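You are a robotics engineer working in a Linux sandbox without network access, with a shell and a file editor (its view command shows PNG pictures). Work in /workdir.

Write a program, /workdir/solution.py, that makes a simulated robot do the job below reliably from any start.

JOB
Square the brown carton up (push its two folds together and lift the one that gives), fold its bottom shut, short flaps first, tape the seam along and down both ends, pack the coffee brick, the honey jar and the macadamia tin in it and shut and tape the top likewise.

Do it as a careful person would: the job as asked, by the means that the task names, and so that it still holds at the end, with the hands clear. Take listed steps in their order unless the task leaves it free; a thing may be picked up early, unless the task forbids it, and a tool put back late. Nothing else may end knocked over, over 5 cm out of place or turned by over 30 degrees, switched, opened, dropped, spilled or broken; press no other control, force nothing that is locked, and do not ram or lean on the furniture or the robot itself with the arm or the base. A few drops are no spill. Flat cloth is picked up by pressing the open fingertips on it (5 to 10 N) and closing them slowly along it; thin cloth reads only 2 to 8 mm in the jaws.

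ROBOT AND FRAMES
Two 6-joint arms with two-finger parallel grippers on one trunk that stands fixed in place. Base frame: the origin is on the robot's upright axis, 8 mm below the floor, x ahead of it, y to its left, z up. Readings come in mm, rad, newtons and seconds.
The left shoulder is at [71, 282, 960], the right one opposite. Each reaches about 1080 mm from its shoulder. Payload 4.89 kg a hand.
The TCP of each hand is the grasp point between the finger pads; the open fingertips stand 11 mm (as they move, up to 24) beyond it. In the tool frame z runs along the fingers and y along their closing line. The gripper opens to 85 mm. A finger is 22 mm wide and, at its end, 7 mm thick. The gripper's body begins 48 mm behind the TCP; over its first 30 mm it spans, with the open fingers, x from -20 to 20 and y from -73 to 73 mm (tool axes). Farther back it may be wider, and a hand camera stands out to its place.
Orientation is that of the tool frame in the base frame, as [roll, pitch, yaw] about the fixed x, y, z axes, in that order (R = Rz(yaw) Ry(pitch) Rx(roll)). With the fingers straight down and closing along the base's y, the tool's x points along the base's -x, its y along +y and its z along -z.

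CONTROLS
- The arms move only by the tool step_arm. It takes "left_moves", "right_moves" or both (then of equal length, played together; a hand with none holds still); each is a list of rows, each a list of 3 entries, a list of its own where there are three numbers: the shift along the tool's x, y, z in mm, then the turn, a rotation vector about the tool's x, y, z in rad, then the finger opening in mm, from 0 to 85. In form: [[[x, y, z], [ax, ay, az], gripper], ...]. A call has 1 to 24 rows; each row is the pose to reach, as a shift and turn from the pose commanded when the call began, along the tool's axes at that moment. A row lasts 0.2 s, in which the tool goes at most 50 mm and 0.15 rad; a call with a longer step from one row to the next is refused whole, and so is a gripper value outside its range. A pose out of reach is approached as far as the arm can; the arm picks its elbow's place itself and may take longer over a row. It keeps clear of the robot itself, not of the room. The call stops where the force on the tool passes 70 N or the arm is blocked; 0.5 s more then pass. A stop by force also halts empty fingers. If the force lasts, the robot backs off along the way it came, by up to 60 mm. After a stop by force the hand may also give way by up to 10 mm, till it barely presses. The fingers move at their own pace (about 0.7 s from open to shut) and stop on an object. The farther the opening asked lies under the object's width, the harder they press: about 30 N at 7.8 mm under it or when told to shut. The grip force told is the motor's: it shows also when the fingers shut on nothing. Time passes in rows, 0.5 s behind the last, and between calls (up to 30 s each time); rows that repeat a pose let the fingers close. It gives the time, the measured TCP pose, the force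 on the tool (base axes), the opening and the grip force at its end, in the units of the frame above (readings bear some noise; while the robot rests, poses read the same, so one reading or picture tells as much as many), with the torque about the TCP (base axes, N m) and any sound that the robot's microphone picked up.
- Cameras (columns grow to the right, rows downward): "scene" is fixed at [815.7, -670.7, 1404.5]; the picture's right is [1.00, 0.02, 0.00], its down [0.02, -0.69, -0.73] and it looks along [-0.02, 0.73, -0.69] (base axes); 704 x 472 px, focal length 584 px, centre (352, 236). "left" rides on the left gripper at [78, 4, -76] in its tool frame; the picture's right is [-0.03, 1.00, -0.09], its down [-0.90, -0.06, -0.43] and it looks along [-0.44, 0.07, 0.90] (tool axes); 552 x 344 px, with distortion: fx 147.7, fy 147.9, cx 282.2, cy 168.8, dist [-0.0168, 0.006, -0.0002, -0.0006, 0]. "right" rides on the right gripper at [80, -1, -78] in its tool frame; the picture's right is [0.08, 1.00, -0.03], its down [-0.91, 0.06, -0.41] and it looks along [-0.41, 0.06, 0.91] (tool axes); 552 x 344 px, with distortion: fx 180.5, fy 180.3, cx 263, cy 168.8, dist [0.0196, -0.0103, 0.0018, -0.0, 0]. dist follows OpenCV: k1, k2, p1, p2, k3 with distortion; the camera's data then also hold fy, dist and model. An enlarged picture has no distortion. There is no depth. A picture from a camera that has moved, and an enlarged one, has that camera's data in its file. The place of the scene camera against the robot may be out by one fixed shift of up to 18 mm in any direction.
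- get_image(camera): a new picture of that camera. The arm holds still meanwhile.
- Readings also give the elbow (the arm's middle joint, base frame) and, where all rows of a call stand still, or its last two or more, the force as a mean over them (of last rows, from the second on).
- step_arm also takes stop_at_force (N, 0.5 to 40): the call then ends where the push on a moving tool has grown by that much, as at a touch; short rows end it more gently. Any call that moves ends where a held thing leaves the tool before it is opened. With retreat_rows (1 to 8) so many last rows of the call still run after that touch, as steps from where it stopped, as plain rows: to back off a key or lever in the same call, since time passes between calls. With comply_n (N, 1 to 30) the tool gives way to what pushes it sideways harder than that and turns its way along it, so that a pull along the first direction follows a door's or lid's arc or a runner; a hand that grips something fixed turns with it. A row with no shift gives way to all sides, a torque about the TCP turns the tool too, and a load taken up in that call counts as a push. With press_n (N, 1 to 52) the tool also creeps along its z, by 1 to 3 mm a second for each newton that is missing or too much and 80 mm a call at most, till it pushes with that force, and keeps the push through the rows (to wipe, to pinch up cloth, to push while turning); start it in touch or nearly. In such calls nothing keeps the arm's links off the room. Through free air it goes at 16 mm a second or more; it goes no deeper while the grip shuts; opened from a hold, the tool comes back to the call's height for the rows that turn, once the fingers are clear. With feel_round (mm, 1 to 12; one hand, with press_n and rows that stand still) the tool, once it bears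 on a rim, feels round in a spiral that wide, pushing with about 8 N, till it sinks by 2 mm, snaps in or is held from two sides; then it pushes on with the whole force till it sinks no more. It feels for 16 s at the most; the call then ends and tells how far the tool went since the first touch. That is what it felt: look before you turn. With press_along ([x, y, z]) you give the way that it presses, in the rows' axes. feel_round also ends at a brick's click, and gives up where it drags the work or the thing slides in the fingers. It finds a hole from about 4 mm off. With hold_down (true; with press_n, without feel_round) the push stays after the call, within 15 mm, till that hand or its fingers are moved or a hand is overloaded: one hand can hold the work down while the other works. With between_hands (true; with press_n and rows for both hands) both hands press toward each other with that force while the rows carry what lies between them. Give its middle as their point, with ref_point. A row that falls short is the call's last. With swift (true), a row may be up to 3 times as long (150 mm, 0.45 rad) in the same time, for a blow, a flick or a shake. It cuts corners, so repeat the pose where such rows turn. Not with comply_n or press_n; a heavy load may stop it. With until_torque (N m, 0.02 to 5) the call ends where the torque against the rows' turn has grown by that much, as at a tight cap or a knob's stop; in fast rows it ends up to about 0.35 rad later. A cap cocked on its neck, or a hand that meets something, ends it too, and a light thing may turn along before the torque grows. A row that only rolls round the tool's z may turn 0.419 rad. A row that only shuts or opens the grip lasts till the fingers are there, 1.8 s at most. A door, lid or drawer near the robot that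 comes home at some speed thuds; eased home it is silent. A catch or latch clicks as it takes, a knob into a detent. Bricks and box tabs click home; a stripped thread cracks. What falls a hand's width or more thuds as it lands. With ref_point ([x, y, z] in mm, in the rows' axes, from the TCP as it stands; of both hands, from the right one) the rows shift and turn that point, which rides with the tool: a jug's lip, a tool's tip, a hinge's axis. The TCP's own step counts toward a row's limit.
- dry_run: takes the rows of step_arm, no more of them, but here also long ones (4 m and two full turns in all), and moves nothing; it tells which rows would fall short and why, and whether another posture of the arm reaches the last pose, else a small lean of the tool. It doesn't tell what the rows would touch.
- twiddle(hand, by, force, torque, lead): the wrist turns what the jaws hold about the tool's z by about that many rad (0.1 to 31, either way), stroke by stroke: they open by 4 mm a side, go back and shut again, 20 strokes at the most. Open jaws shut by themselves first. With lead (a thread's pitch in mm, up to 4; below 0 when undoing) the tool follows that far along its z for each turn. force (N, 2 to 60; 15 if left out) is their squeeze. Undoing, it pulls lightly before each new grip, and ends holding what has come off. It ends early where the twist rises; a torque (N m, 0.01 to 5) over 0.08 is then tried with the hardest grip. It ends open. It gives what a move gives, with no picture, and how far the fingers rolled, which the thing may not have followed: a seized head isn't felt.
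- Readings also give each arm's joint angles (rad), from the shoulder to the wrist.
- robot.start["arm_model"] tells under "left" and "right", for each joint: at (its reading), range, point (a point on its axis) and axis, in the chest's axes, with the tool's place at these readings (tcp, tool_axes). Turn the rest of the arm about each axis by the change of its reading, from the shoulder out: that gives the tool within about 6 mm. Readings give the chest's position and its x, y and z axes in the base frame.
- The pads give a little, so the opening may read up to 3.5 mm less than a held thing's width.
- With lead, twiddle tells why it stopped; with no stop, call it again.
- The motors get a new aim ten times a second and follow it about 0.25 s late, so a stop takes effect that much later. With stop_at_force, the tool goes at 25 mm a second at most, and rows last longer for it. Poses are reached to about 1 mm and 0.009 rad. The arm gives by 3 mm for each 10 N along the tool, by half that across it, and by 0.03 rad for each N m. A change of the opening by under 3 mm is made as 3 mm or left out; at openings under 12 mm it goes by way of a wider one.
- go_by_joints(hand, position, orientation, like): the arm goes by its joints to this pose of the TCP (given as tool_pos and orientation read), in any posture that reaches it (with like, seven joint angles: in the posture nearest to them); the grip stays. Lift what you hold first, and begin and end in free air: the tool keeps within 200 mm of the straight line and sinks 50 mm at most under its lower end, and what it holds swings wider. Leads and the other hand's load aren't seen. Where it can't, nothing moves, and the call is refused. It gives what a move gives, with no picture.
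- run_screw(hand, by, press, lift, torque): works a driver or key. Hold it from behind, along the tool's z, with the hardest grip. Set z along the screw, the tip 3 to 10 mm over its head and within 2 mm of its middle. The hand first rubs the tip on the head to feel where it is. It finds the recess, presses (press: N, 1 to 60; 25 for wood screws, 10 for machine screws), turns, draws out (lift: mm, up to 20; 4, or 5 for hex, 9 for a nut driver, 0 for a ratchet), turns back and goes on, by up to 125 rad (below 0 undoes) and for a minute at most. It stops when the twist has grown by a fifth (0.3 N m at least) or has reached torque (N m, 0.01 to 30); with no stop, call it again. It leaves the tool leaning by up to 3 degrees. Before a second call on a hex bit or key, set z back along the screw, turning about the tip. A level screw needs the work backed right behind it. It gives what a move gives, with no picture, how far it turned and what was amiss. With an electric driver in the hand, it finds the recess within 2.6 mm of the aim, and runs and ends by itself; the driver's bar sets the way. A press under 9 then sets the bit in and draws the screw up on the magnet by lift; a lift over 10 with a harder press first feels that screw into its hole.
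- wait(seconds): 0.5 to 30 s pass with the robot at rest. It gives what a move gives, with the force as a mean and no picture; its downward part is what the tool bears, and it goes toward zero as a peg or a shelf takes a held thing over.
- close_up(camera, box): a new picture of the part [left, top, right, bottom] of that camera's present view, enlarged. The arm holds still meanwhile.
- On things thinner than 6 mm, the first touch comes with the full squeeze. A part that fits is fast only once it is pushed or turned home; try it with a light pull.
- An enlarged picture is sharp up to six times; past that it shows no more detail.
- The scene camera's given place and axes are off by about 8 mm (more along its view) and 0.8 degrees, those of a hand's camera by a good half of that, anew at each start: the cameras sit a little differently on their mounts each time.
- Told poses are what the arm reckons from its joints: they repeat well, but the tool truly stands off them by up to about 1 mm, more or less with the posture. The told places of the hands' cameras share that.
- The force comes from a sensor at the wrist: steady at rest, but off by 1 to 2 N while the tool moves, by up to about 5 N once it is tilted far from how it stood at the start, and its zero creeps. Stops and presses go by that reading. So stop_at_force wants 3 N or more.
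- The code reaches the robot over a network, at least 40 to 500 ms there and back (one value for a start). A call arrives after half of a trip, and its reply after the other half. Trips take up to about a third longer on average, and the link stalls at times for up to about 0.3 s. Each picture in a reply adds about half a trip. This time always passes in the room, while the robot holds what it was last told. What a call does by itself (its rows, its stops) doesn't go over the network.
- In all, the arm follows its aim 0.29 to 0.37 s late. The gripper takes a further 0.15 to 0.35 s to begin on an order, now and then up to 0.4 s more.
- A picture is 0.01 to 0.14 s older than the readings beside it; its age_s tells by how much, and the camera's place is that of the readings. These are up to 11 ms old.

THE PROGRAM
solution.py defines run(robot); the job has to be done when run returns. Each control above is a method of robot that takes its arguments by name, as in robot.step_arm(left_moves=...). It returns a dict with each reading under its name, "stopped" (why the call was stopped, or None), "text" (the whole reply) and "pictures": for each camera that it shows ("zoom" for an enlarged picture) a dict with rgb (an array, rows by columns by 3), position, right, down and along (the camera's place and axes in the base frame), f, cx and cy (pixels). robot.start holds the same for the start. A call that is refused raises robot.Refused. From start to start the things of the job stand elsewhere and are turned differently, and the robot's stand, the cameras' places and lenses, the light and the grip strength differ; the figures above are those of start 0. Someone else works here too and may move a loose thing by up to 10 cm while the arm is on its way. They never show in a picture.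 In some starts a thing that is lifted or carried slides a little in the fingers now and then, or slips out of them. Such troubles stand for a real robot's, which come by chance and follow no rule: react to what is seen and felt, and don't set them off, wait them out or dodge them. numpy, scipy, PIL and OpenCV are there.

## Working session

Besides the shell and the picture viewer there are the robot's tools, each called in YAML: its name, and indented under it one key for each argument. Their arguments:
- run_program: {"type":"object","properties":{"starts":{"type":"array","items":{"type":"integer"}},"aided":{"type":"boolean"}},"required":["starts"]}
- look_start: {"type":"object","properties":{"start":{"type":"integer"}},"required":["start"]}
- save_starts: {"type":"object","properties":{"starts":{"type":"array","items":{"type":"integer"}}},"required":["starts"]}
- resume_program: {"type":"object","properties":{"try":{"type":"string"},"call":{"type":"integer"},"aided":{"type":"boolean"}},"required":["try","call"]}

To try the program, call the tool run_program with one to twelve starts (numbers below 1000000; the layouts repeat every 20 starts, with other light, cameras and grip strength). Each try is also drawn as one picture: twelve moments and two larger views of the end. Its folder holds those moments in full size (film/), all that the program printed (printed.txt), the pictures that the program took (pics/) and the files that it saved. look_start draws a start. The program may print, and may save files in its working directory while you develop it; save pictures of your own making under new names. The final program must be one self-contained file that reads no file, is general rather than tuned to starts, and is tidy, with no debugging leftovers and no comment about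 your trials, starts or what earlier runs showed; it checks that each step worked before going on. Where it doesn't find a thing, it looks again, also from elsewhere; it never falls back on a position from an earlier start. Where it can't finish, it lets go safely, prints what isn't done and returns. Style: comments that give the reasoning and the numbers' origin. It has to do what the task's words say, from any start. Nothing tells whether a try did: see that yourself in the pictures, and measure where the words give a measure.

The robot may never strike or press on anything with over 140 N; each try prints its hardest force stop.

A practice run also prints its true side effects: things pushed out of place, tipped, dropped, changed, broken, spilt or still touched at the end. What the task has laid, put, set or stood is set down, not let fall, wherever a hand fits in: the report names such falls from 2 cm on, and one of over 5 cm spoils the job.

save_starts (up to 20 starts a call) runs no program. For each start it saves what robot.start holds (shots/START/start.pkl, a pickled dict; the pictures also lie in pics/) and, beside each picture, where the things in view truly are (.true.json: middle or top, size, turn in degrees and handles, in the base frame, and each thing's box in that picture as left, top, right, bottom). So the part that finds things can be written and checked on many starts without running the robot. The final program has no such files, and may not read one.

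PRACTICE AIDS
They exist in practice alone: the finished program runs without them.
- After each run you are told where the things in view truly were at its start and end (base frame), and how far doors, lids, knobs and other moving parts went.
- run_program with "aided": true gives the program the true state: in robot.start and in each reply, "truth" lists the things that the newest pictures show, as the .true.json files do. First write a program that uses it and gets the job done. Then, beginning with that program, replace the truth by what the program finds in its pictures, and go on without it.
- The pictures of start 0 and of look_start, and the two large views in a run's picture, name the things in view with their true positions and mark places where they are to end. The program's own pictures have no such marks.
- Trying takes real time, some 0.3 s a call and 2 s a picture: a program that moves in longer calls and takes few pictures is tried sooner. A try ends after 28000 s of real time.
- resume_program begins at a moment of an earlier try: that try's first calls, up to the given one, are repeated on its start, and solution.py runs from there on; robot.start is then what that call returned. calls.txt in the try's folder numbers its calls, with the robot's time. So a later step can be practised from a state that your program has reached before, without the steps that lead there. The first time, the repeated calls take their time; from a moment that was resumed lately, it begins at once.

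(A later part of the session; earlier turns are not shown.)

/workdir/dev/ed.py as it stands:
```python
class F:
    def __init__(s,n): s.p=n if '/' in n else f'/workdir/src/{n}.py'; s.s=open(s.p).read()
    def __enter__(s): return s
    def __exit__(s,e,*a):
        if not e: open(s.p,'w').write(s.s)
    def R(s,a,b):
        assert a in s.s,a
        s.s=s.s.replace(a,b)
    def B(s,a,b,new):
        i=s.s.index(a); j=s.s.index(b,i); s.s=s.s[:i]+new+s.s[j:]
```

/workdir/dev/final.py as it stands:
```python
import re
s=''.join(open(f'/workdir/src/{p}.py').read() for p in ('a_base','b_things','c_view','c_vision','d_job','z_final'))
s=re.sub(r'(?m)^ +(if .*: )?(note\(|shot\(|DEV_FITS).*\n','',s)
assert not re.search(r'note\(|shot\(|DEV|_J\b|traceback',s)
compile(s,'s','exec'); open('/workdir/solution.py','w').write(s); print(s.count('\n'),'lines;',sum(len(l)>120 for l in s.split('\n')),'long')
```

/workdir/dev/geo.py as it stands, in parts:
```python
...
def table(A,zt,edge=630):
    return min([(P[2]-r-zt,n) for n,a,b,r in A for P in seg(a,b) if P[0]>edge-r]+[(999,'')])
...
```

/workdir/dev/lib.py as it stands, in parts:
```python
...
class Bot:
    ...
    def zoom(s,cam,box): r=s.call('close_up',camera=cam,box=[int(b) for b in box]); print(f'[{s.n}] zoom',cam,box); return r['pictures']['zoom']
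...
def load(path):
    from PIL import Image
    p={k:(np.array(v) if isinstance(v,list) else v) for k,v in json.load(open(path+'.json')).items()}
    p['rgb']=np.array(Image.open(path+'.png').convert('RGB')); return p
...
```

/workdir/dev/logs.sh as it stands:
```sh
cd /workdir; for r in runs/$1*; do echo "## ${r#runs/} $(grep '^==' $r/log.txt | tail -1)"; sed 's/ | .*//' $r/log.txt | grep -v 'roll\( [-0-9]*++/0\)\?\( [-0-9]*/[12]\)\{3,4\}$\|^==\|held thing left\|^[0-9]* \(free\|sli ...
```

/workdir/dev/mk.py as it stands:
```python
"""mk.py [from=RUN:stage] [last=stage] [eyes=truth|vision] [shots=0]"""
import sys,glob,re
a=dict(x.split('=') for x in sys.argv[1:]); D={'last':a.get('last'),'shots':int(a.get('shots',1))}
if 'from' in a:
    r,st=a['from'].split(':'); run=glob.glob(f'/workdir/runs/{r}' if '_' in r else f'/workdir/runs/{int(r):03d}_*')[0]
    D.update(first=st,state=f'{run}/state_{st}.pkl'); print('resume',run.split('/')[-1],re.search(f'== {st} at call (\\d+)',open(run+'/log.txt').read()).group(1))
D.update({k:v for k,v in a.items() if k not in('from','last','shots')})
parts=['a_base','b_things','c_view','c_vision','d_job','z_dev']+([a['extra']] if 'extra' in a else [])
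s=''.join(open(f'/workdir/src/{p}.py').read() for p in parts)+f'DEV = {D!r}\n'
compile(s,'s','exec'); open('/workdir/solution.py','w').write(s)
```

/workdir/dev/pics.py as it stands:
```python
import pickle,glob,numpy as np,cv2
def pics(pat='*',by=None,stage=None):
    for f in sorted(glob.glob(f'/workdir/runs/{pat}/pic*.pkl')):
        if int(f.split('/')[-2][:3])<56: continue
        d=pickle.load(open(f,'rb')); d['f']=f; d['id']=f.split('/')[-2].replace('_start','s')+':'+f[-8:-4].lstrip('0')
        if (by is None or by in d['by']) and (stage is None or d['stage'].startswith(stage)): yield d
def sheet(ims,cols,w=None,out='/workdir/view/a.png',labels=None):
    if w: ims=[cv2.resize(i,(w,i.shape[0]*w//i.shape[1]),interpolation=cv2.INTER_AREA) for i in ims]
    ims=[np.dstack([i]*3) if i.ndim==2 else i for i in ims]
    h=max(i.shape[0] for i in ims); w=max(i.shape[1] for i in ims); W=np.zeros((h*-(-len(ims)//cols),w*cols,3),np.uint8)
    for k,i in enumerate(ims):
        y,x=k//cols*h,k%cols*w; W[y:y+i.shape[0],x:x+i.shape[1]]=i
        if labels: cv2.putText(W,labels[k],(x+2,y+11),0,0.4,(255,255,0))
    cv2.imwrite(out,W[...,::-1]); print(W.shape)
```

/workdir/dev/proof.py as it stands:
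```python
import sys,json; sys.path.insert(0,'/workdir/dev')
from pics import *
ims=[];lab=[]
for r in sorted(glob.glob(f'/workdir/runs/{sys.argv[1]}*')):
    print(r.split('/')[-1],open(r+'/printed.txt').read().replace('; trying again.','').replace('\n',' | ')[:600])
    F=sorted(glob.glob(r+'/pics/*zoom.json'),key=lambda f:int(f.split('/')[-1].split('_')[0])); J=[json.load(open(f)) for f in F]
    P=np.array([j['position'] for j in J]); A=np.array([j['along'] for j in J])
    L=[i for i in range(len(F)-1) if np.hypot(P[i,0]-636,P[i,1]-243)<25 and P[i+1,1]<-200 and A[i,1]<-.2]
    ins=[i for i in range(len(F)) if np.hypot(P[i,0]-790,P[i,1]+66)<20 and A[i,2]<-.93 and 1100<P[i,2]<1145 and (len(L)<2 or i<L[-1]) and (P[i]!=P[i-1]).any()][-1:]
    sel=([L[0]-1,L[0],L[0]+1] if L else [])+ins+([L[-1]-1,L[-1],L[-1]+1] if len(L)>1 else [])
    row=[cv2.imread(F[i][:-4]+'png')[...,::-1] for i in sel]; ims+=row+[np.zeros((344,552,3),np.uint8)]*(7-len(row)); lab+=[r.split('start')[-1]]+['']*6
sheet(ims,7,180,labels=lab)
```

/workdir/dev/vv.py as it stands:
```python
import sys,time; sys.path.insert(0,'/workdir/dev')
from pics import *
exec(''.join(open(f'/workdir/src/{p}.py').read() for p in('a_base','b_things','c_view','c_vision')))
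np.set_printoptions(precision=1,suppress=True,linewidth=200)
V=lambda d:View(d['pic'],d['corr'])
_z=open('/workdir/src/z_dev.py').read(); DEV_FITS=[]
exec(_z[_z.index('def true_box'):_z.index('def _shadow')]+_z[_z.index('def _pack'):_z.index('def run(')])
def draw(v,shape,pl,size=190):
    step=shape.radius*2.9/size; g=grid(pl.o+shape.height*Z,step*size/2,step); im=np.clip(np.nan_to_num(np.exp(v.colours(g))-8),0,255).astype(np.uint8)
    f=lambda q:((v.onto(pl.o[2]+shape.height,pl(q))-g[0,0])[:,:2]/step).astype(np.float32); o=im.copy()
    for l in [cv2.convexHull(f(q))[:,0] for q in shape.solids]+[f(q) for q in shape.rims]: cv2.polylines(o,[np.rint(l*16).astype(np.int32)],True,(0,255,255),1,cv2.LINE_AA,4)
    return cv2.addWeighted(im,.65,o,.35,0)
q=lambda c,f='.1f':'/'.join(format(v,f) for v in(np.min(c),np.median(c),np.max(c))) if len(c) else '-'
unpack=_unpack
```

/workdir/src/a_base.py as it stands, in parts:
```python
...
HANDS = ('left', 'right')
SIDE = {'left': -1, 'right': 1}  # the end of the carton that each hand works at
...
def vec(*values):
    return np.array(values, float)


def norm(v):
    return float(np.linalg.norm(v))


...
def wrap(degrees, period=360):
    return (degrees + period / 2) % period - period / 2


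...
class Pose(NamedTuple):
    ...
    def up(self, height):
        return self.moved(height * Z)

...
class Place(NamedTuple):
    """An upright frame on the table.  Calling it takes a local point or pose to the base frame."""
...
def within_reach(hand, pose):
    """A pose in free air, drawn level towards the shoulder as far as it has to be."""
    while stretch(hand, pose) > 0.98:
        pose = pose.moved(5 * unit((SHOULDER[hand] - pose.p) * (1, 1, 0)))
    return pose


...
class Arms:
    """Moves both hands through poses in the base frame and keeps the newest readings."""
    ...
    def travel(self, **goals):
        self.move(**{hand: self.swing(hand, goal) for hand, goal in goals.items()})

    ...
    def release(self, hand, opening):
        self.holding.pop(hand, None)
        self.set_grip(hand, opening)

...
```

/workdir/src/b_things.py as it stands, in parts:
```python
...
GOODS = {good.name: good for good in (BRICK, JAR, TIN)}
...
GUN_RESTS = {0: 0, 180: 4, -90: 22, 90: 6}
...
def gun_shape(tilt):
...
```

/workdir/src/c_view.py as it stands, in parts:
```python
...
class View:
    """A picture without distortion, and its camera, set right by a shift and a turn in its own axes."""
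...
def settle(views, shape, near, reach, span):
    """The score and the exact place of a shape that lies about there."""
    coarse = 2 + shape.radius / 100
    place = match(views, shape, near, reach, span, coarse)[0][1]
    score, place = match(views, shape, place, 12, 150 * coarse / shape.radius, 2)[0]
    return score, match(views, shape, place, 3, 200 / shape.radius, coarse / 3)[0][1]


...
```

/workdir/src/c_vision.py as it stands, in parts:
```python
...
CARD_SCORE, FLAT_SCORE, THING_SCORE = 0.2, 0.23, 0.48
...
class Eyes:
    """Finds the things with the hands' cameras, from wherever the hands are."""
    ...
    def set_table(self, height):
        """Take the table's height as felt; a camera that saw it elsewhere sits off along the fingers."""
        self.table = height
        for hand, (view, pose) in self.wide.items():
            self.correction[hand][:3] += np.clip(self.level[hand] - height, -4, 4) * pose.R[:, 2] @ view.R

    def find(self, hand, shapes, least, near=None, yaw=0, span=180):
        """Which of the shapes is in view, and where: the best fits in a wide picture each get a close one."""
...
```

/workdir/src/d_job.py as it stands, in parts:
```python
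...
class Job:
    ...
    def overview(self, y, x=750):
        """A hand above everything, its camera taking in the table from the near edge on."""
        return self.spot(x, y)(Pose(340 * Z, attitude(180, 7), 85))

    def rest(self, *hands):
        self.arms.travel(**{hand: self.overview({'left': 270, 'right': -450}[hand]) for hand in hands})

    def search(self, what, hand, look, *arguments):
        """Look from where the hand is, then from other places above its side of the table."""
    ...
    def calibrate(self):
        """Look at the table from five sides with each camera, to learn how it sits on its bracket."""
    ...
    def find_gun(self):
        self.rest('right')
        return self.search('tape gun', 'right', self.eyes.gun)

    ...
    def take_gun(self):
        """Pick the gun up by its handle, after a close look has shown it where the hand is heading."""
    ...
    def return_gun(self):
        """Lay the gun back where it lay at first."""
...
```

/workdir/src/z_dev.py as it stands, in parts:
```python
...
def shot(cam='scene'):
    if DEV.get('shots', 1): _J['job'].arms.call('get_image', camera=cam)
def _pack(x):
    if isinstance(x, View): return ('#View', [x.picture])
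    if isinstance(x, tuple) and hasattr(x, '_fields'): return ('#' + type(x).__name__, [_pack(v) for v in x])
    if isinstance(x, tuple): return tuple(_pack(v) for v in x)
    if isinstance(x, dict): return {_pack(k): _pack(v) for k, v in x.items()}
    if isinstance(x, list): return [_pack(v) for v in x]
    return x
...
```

View /workdir/view/a.png

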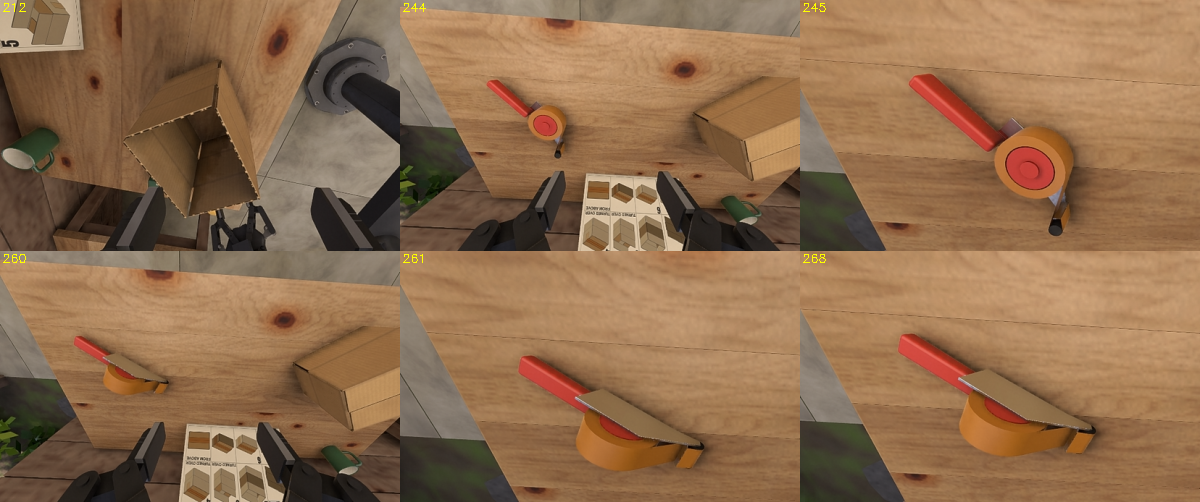

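```bash
cd /workdir && cat >> dev/vv.py <<'E'
import json
def saved(run,n=None):
    F=sorted(glob.glob(f'/workdir/runs/{run}/pics/*zoom.json'),key=lambda f:int(f.split('/')[-1].split('_')[0])); out={}
    for f in F:
        k=int(f.split('/')[-1].split('_')[0])
        if n is None or k in n: j=json.load(open(f)); out[k]={**{a:np.array(b) for a,b in j.items()},'rgb':cv2.imread(f[:-4]+'png')[...,::-1]}
    return out
def recal(run,hand):
    P=list(saved(run,range(25)).values())[:10][hand=='right'::2]; return calibrate(P,vec(840,-260*SIDE[hand],740))
E
cat > /tmp/a.py <<'E'
import sys; sys.path.insert(0,'/workdir/dev')
from vv import *
r='067_start107'; c,z=recal(r,'right'); P=saved(r,(260,261,273,274,286,287,298,299)); ims=[]
near=Place(vec(808,-731,z),55)
for n in(261,274,287,299):
    v=View(P[n],c); F=[settle([v],gun_shape(t),near,30,20) for t in GUN_RESTS]; print(n,[(round(float(s),2),*(p.o-near.o)[:2].round().tolist(),round(p.yaw)) for s,p in F])
    ims.append(draw(v,gun_shape(90),F[3][1],400))
sheet([ims[0],ims[2]],2)
E
python3 /tmp/a.py
```

```text
261 [(0.21, -23.0, 3.0, 50), (0.24, 11.0, 9.0, 61), (0.29, 4.0, -5.0, 55), (0.49, 2.0, -1.0, 54)]
274 [(0.0, -43.0, -43.0, 30), (0.0, -43.0, -43.0, 30), (0.0, -43.0, -43.0, 30), (0.0, -43.0, -43.0, 30)]
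287 [(0.2, 11.0, 2.0, 40), (0.34, 29.0, -15.0, 49), (0.34, 4.0, -1.0, 54), (0.47, 3.0, -2.0, 54)]
299 [(0.17, -29.0, 7.0, 50), (0.23, -14.0, 8.0, 70), (0.25, 4.0, -5.0, 54), (0.44, 1.0, -1.0, 55)]
(401, 802, 3)
```

View /workdir/view/a.png

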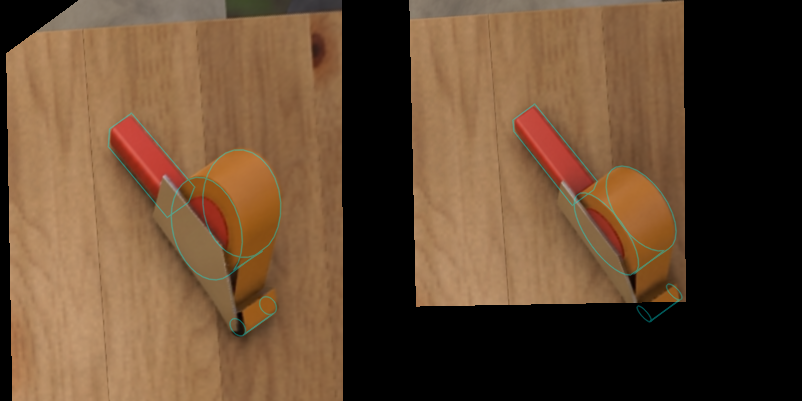

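save_starts:
  starts: [107]

```text
shots/107: start.pkl, pics/000_scene.true.json, pics/000_right.true.json, pics/000_left.true.json
```

```bash
cd /workdir && cat > /tmp/e.py <<'E'
from ed import F
with F('c_vision') as f:
    f.B("# A score is about","\n\ndef best_fit","""# The least scores; a score is about the part of an outline that shows.  Card stands out little from
# a wooden table.  A fallen gun hides much of itself, but nothing else is red.  The goods stand out
# well, but a knot in the wood or a finger may fit their small outlines almost by half.
CARD_SCORE, FLAT_SCORE, GUN_SCORE, GOOD_SCORE = 0.2, 0.23, 0.28, 0.48
""")
    f.R("forms], THING_SCORE","forms], GOOD_SCORE")
    f.R("self.find(hand, shapes[:1], 1.3 * THING_SCORE, near) or self.find(hand, shapes, THING_SCORE, near)","self.find(hand, shapes[:1], 2.2 * GUN_SCORE, near) or self.find(hand, shapes, GUN_SCORE, near)")
    f.R('and the tilt that it rests with."""','and the tilt that it rests with; a clear fit on its plate spares trying the rest."""')
    f.R("shapes[0].radius + 20, 0","1.25 * shapes[0].radius + 12, 0")
    f.R("> least + 0.1:","> max(least + 0.1, 0.4):")
with F('d_job') as f:
    f.R('''        self.rest('right')
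        return self.search('tape gun', 'right', self.eyes.gun)
''','''        """The gun's place and tilt.  Away from its home it has fallen, and gets a second look from above."""
        self.rest('right')
        place, tilt = self.search('tape gun', 'right', self.eyes.gun)
        if self.is_home(place, tilt):
            return place, tilt
        self.arms.travel(right=within_reach('right', self.overview(min(place.o[1], -200), place.o[0] - 80)))
        return self.search('tape gun', 'right', self.eyes.gun, place)

    def is_home(self, place, tilt):
        """Whether the gun lies well within the 50 mm and 30 degrees that a thing may be off."""
        return not tilt and norm(place.o - self.gun_home.o) < 35 and abs(wrap(place.yaw - self.gun_home.yaw)) < 25
''')
    f.B('''        place, tilt = self.find_gun()
        if tilt or norm(place.o - self.gun_home.o) > 35''','''            self.take_gun()
            self.return_gun()''','''        if not self.is_home(*self.find_gun()):
''')
    f.R("            arms.release('right', 50)\n","            shot()\n            arms.release('right', 50)\n")
E
PYTHONPATH=dev python3 /tmp/e.py; cat > /tmp/a.py <<'E'
import sys; sys.path.insert(0,'/workdir/dev')
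from vv import *
import vv
r='067_start107'; S=unpack(pickle.load(open('/workdir/runs/066_start23/state_tape.pkl','rb'))); st=pickle.load(open('/workdir/shots/107/start.pkl','rb'))
class R: start=st
E=Eyes(Arms(R))
for h in HANDS: E.correction[h],E.level[h]=recal(r,h)
dz=735.4-S['eyes']['table']; E.set_table(735.4); S['eyes']={k:v for k,v in E.__dict__.items() if k!='arms'}; J=S['job']
P=lambda x,y,a:Place(vec(x,y,735.4),a)
J['gun_home']=settle([View(saved(r,(245,))[245],E.correction['right'])],gun_shape(0),P(800,-680,45),90,40)[1]; print(J['gun_home'],E.level)
J['goods']={n:GOODS[n]._replace(place=p) for n,p in zip(GOODS,(P(910,275,0),P(730,336,0),P(749,235,0)))}; J['carton']=P(810,-25,-57); J['load']=None
S['aim']['left']=S['aim']['left'].up(dz); S['n']=218
pickle.dump(vv._pack(S),open(f'/workdir/runs/{r}/state_tape.pkl','wb')); open(f'/workdir/runs/{r}/log.txt','w').write('== tape at call 218\n')
E
python3 /tmp/a.py; python3 dev/mk.py from=067_start107:tape last=tape fresh=1
```

```text
Place(o=array([ 809.9, -672.9,  735.4]), yaw=np.float64(37.5)) {'left': np.float64(733.250401917241), 'right': np.float64(734.8590991185054)}
resume 067_start107 218
```

resume_program:
  try: "067_start107"
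  call: 218
  aided: true

```text
start 107: the program ran to its end; ended at 582 s after 117 calls; force stops 0; side effects: none; picture: runs/069_start107/film.png
truly, at the start (base frame, mm): coffee brick middle [913.0, 44.0, 760.0], turned 34.0 degrees; brown carton inside top [769.0, -275.0, 813.0], turned -81.0 degrees; honey jar middle [696.0, -78.0, 768.0], turned 5.0 degrees; macadamia tin middle [770.0, 51.0, 764.0], turned 33.0 degrees; brown carton front bottom flap middle [726.0, -282.0, 736.0], turned to 0.0 degrees (shut 90.0, open 0.0); brown carton back bottom flap middle [749.0, -430.0, 745.0], turned to 0.0 degrees (shut 90.0, open 0.0); brown carton left bottom flap middle [725.0, -251.0, 743.0], turned to 0.0 degrees (shut 90.0, open 0.0); brown carton right bottom flap middle [757.0, -459.0, 739.0], turned to -0.0 degrees (shut 90.0, open 0.0); brown carton back wall middle [837.0, -416.0, 745.0], turned to 178.0 degrees (shut 90.0, open 0.0); brown carton left wall middle [809.0, -238.0, 743.0], turned to 2.0 degrees (shut 90.0, open 0.0); brown carton right wall middle [841.0, -446.0, 739.0], turned to 2.0 degrees (shut 90.0, open 0.0)
truly, at the end (base frame, mm): brown carton middle [751.0, -69.0, 861.0], turned -57.0 degrees; coffee brick middle [910.0, 275.0, 760.0], turned 0.0 degrees; brown carton inside top [815.0, -27.0, 906.0], turned -57.0 degrees; honey jar middle [730.0, 336.0, 768.0], turned 35.0 degrees; macadamia tin middle [749.0, 235.0, 764.0], turned 48.0 degrees; brown carton left bottom flap middle [777.0, 32.0, 908.0], turned to 90.0 degrees (shut 90.0, open 0.0); brown carton left wall middle [755.0, 64.0, 861.0], turned to 91.0 degrees (shut 90.0, open 0.0); brown carton back bottom flap middle [845.0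, -3.0, 912.0], turned to 90.3 degrees (shut 90.0, open 0.0); brown carton back wall middle [877.0, 18.0, 861.0], turned to 89.0 degrees (shut 90.0, open 0.0); brown carton front bottom flap middle [782.0, -48.0, 912.0], turned to 90.3 degrees (shut 90.0, open 0.0); brown carton left top flap middle [755.0, 64.0, 776.0], turned to 0.0 degrees (shut 90.0, open 0.0); red tape gun middle [812.0, -676.0, 764.0], turned 37.0 degrees; brown carton right bottom flap middle [851.0, -83.0, 908.0], turned to 90.0 degrees (shut 90.0, open 0.0); brown carton back top flap middle [877.0, 18.0, 772.0], turned to 1.0 degrees (shut 90.0, open 0.0); brown carton right wall middle [873.0, -114.0, 861.0], turned to 91.0 degrees (shut 90.0, open 0.0)
truly, parts that move: brown carton front bottom flap turns from 90 (shut) to 0 (open) degrees: 0 at the start, 0 to 90.3 on the way, 90.3 at the end; brown carton back bottom flap turns from 90 (shut) to 0 (open) degrees: 0 at the start, -0.2 to 90.3 on the way, 90.3 at the end; brown carton left bottom flap turns from 90 (shut) to 0 (open) degrees: 0 at the start, 0 to 90 on the way, 90 at the end; brown carton right bottom flap turns from 90 (shut) to 0 (open) degrees: -0 at the start, -0 to 90.6 on the way, 90 at the end; brown carton back wall turns from 90 (shut) to 0 (open) degrees: 178 at the start, 45 to 178 on the way, 89 at the end; brown carton left wall turns from 90 (shut) to 0 (open) degrees: 2 at the start, 2 to 135 on the way, 91 at the end; brown carton right wall turns from 90 (shut) to 0 (open) degrees: 2 at the start, 2 to 135 on the way, 91 at the end; brown carton left top flap turns from 90 (shut) to 0 (open) degrees: 0 at the start, 0 to 0 on the way, 0 at the end
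```

```bash
cd /workdir && sh dev/logs.sh 068
```

```text
## 068* 
grep: runs/068*/log.txt: No such file or directory
sed: can't read runs/068*/log.txt: No such file or directory
```

```bash
cd /workdir && sh dev/logs.sh 069 | tail -60; python3 dev/final.py; wc -l solution.py
```

```text
## 069_start107 == turn_over at call 335 t=581.9
 see[226] gun ODD (809,-732,54) true (808,-731,55) 90 0.2 0.25 0.22 0.49; see[234] gun ODD (812,-732,54) true (808,-731,55) 90 0.22 0.38 0.42 0.62;331 taped 19.8 38.9;333 taped 71.9 75.0;334 taped 79.2 80.7;

1636 lines; 0 long
1636 solution.py
```

```bash
cd /workdir && python3 dev/proof.py 067; ls; ls runs 2>/dev/null | tail
```

```text
067_start104 The carton is packed, shut and taped. | 
067_start106 The carton is packed, shut and taped. | 
067_start107 tape: the right hand is empty | tape: the tape gun is nowhere to be seen | tape: the tape gun is nowhere to be seen | tape: the tape gun is nowhere to be seen | tape: the tape gun is nowhere to be seen | Stopped, because the tape gun is nowhere to be seen.  Not done: tape the bottom, turn the carton over, pack the goods, fold the top shut, tape the top | 
067_start108 pack_good: the left hand is empty | The carton is packed, shut and taped. | 
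(452, 1260, 3)
dev
old
pics
runs
shots
solution.py
src
start0
state
view
066_start21
066_start22
066_start23
066_start25
066_start36
067_start104
067_start106
067_start107
067_start108
069_start107
```

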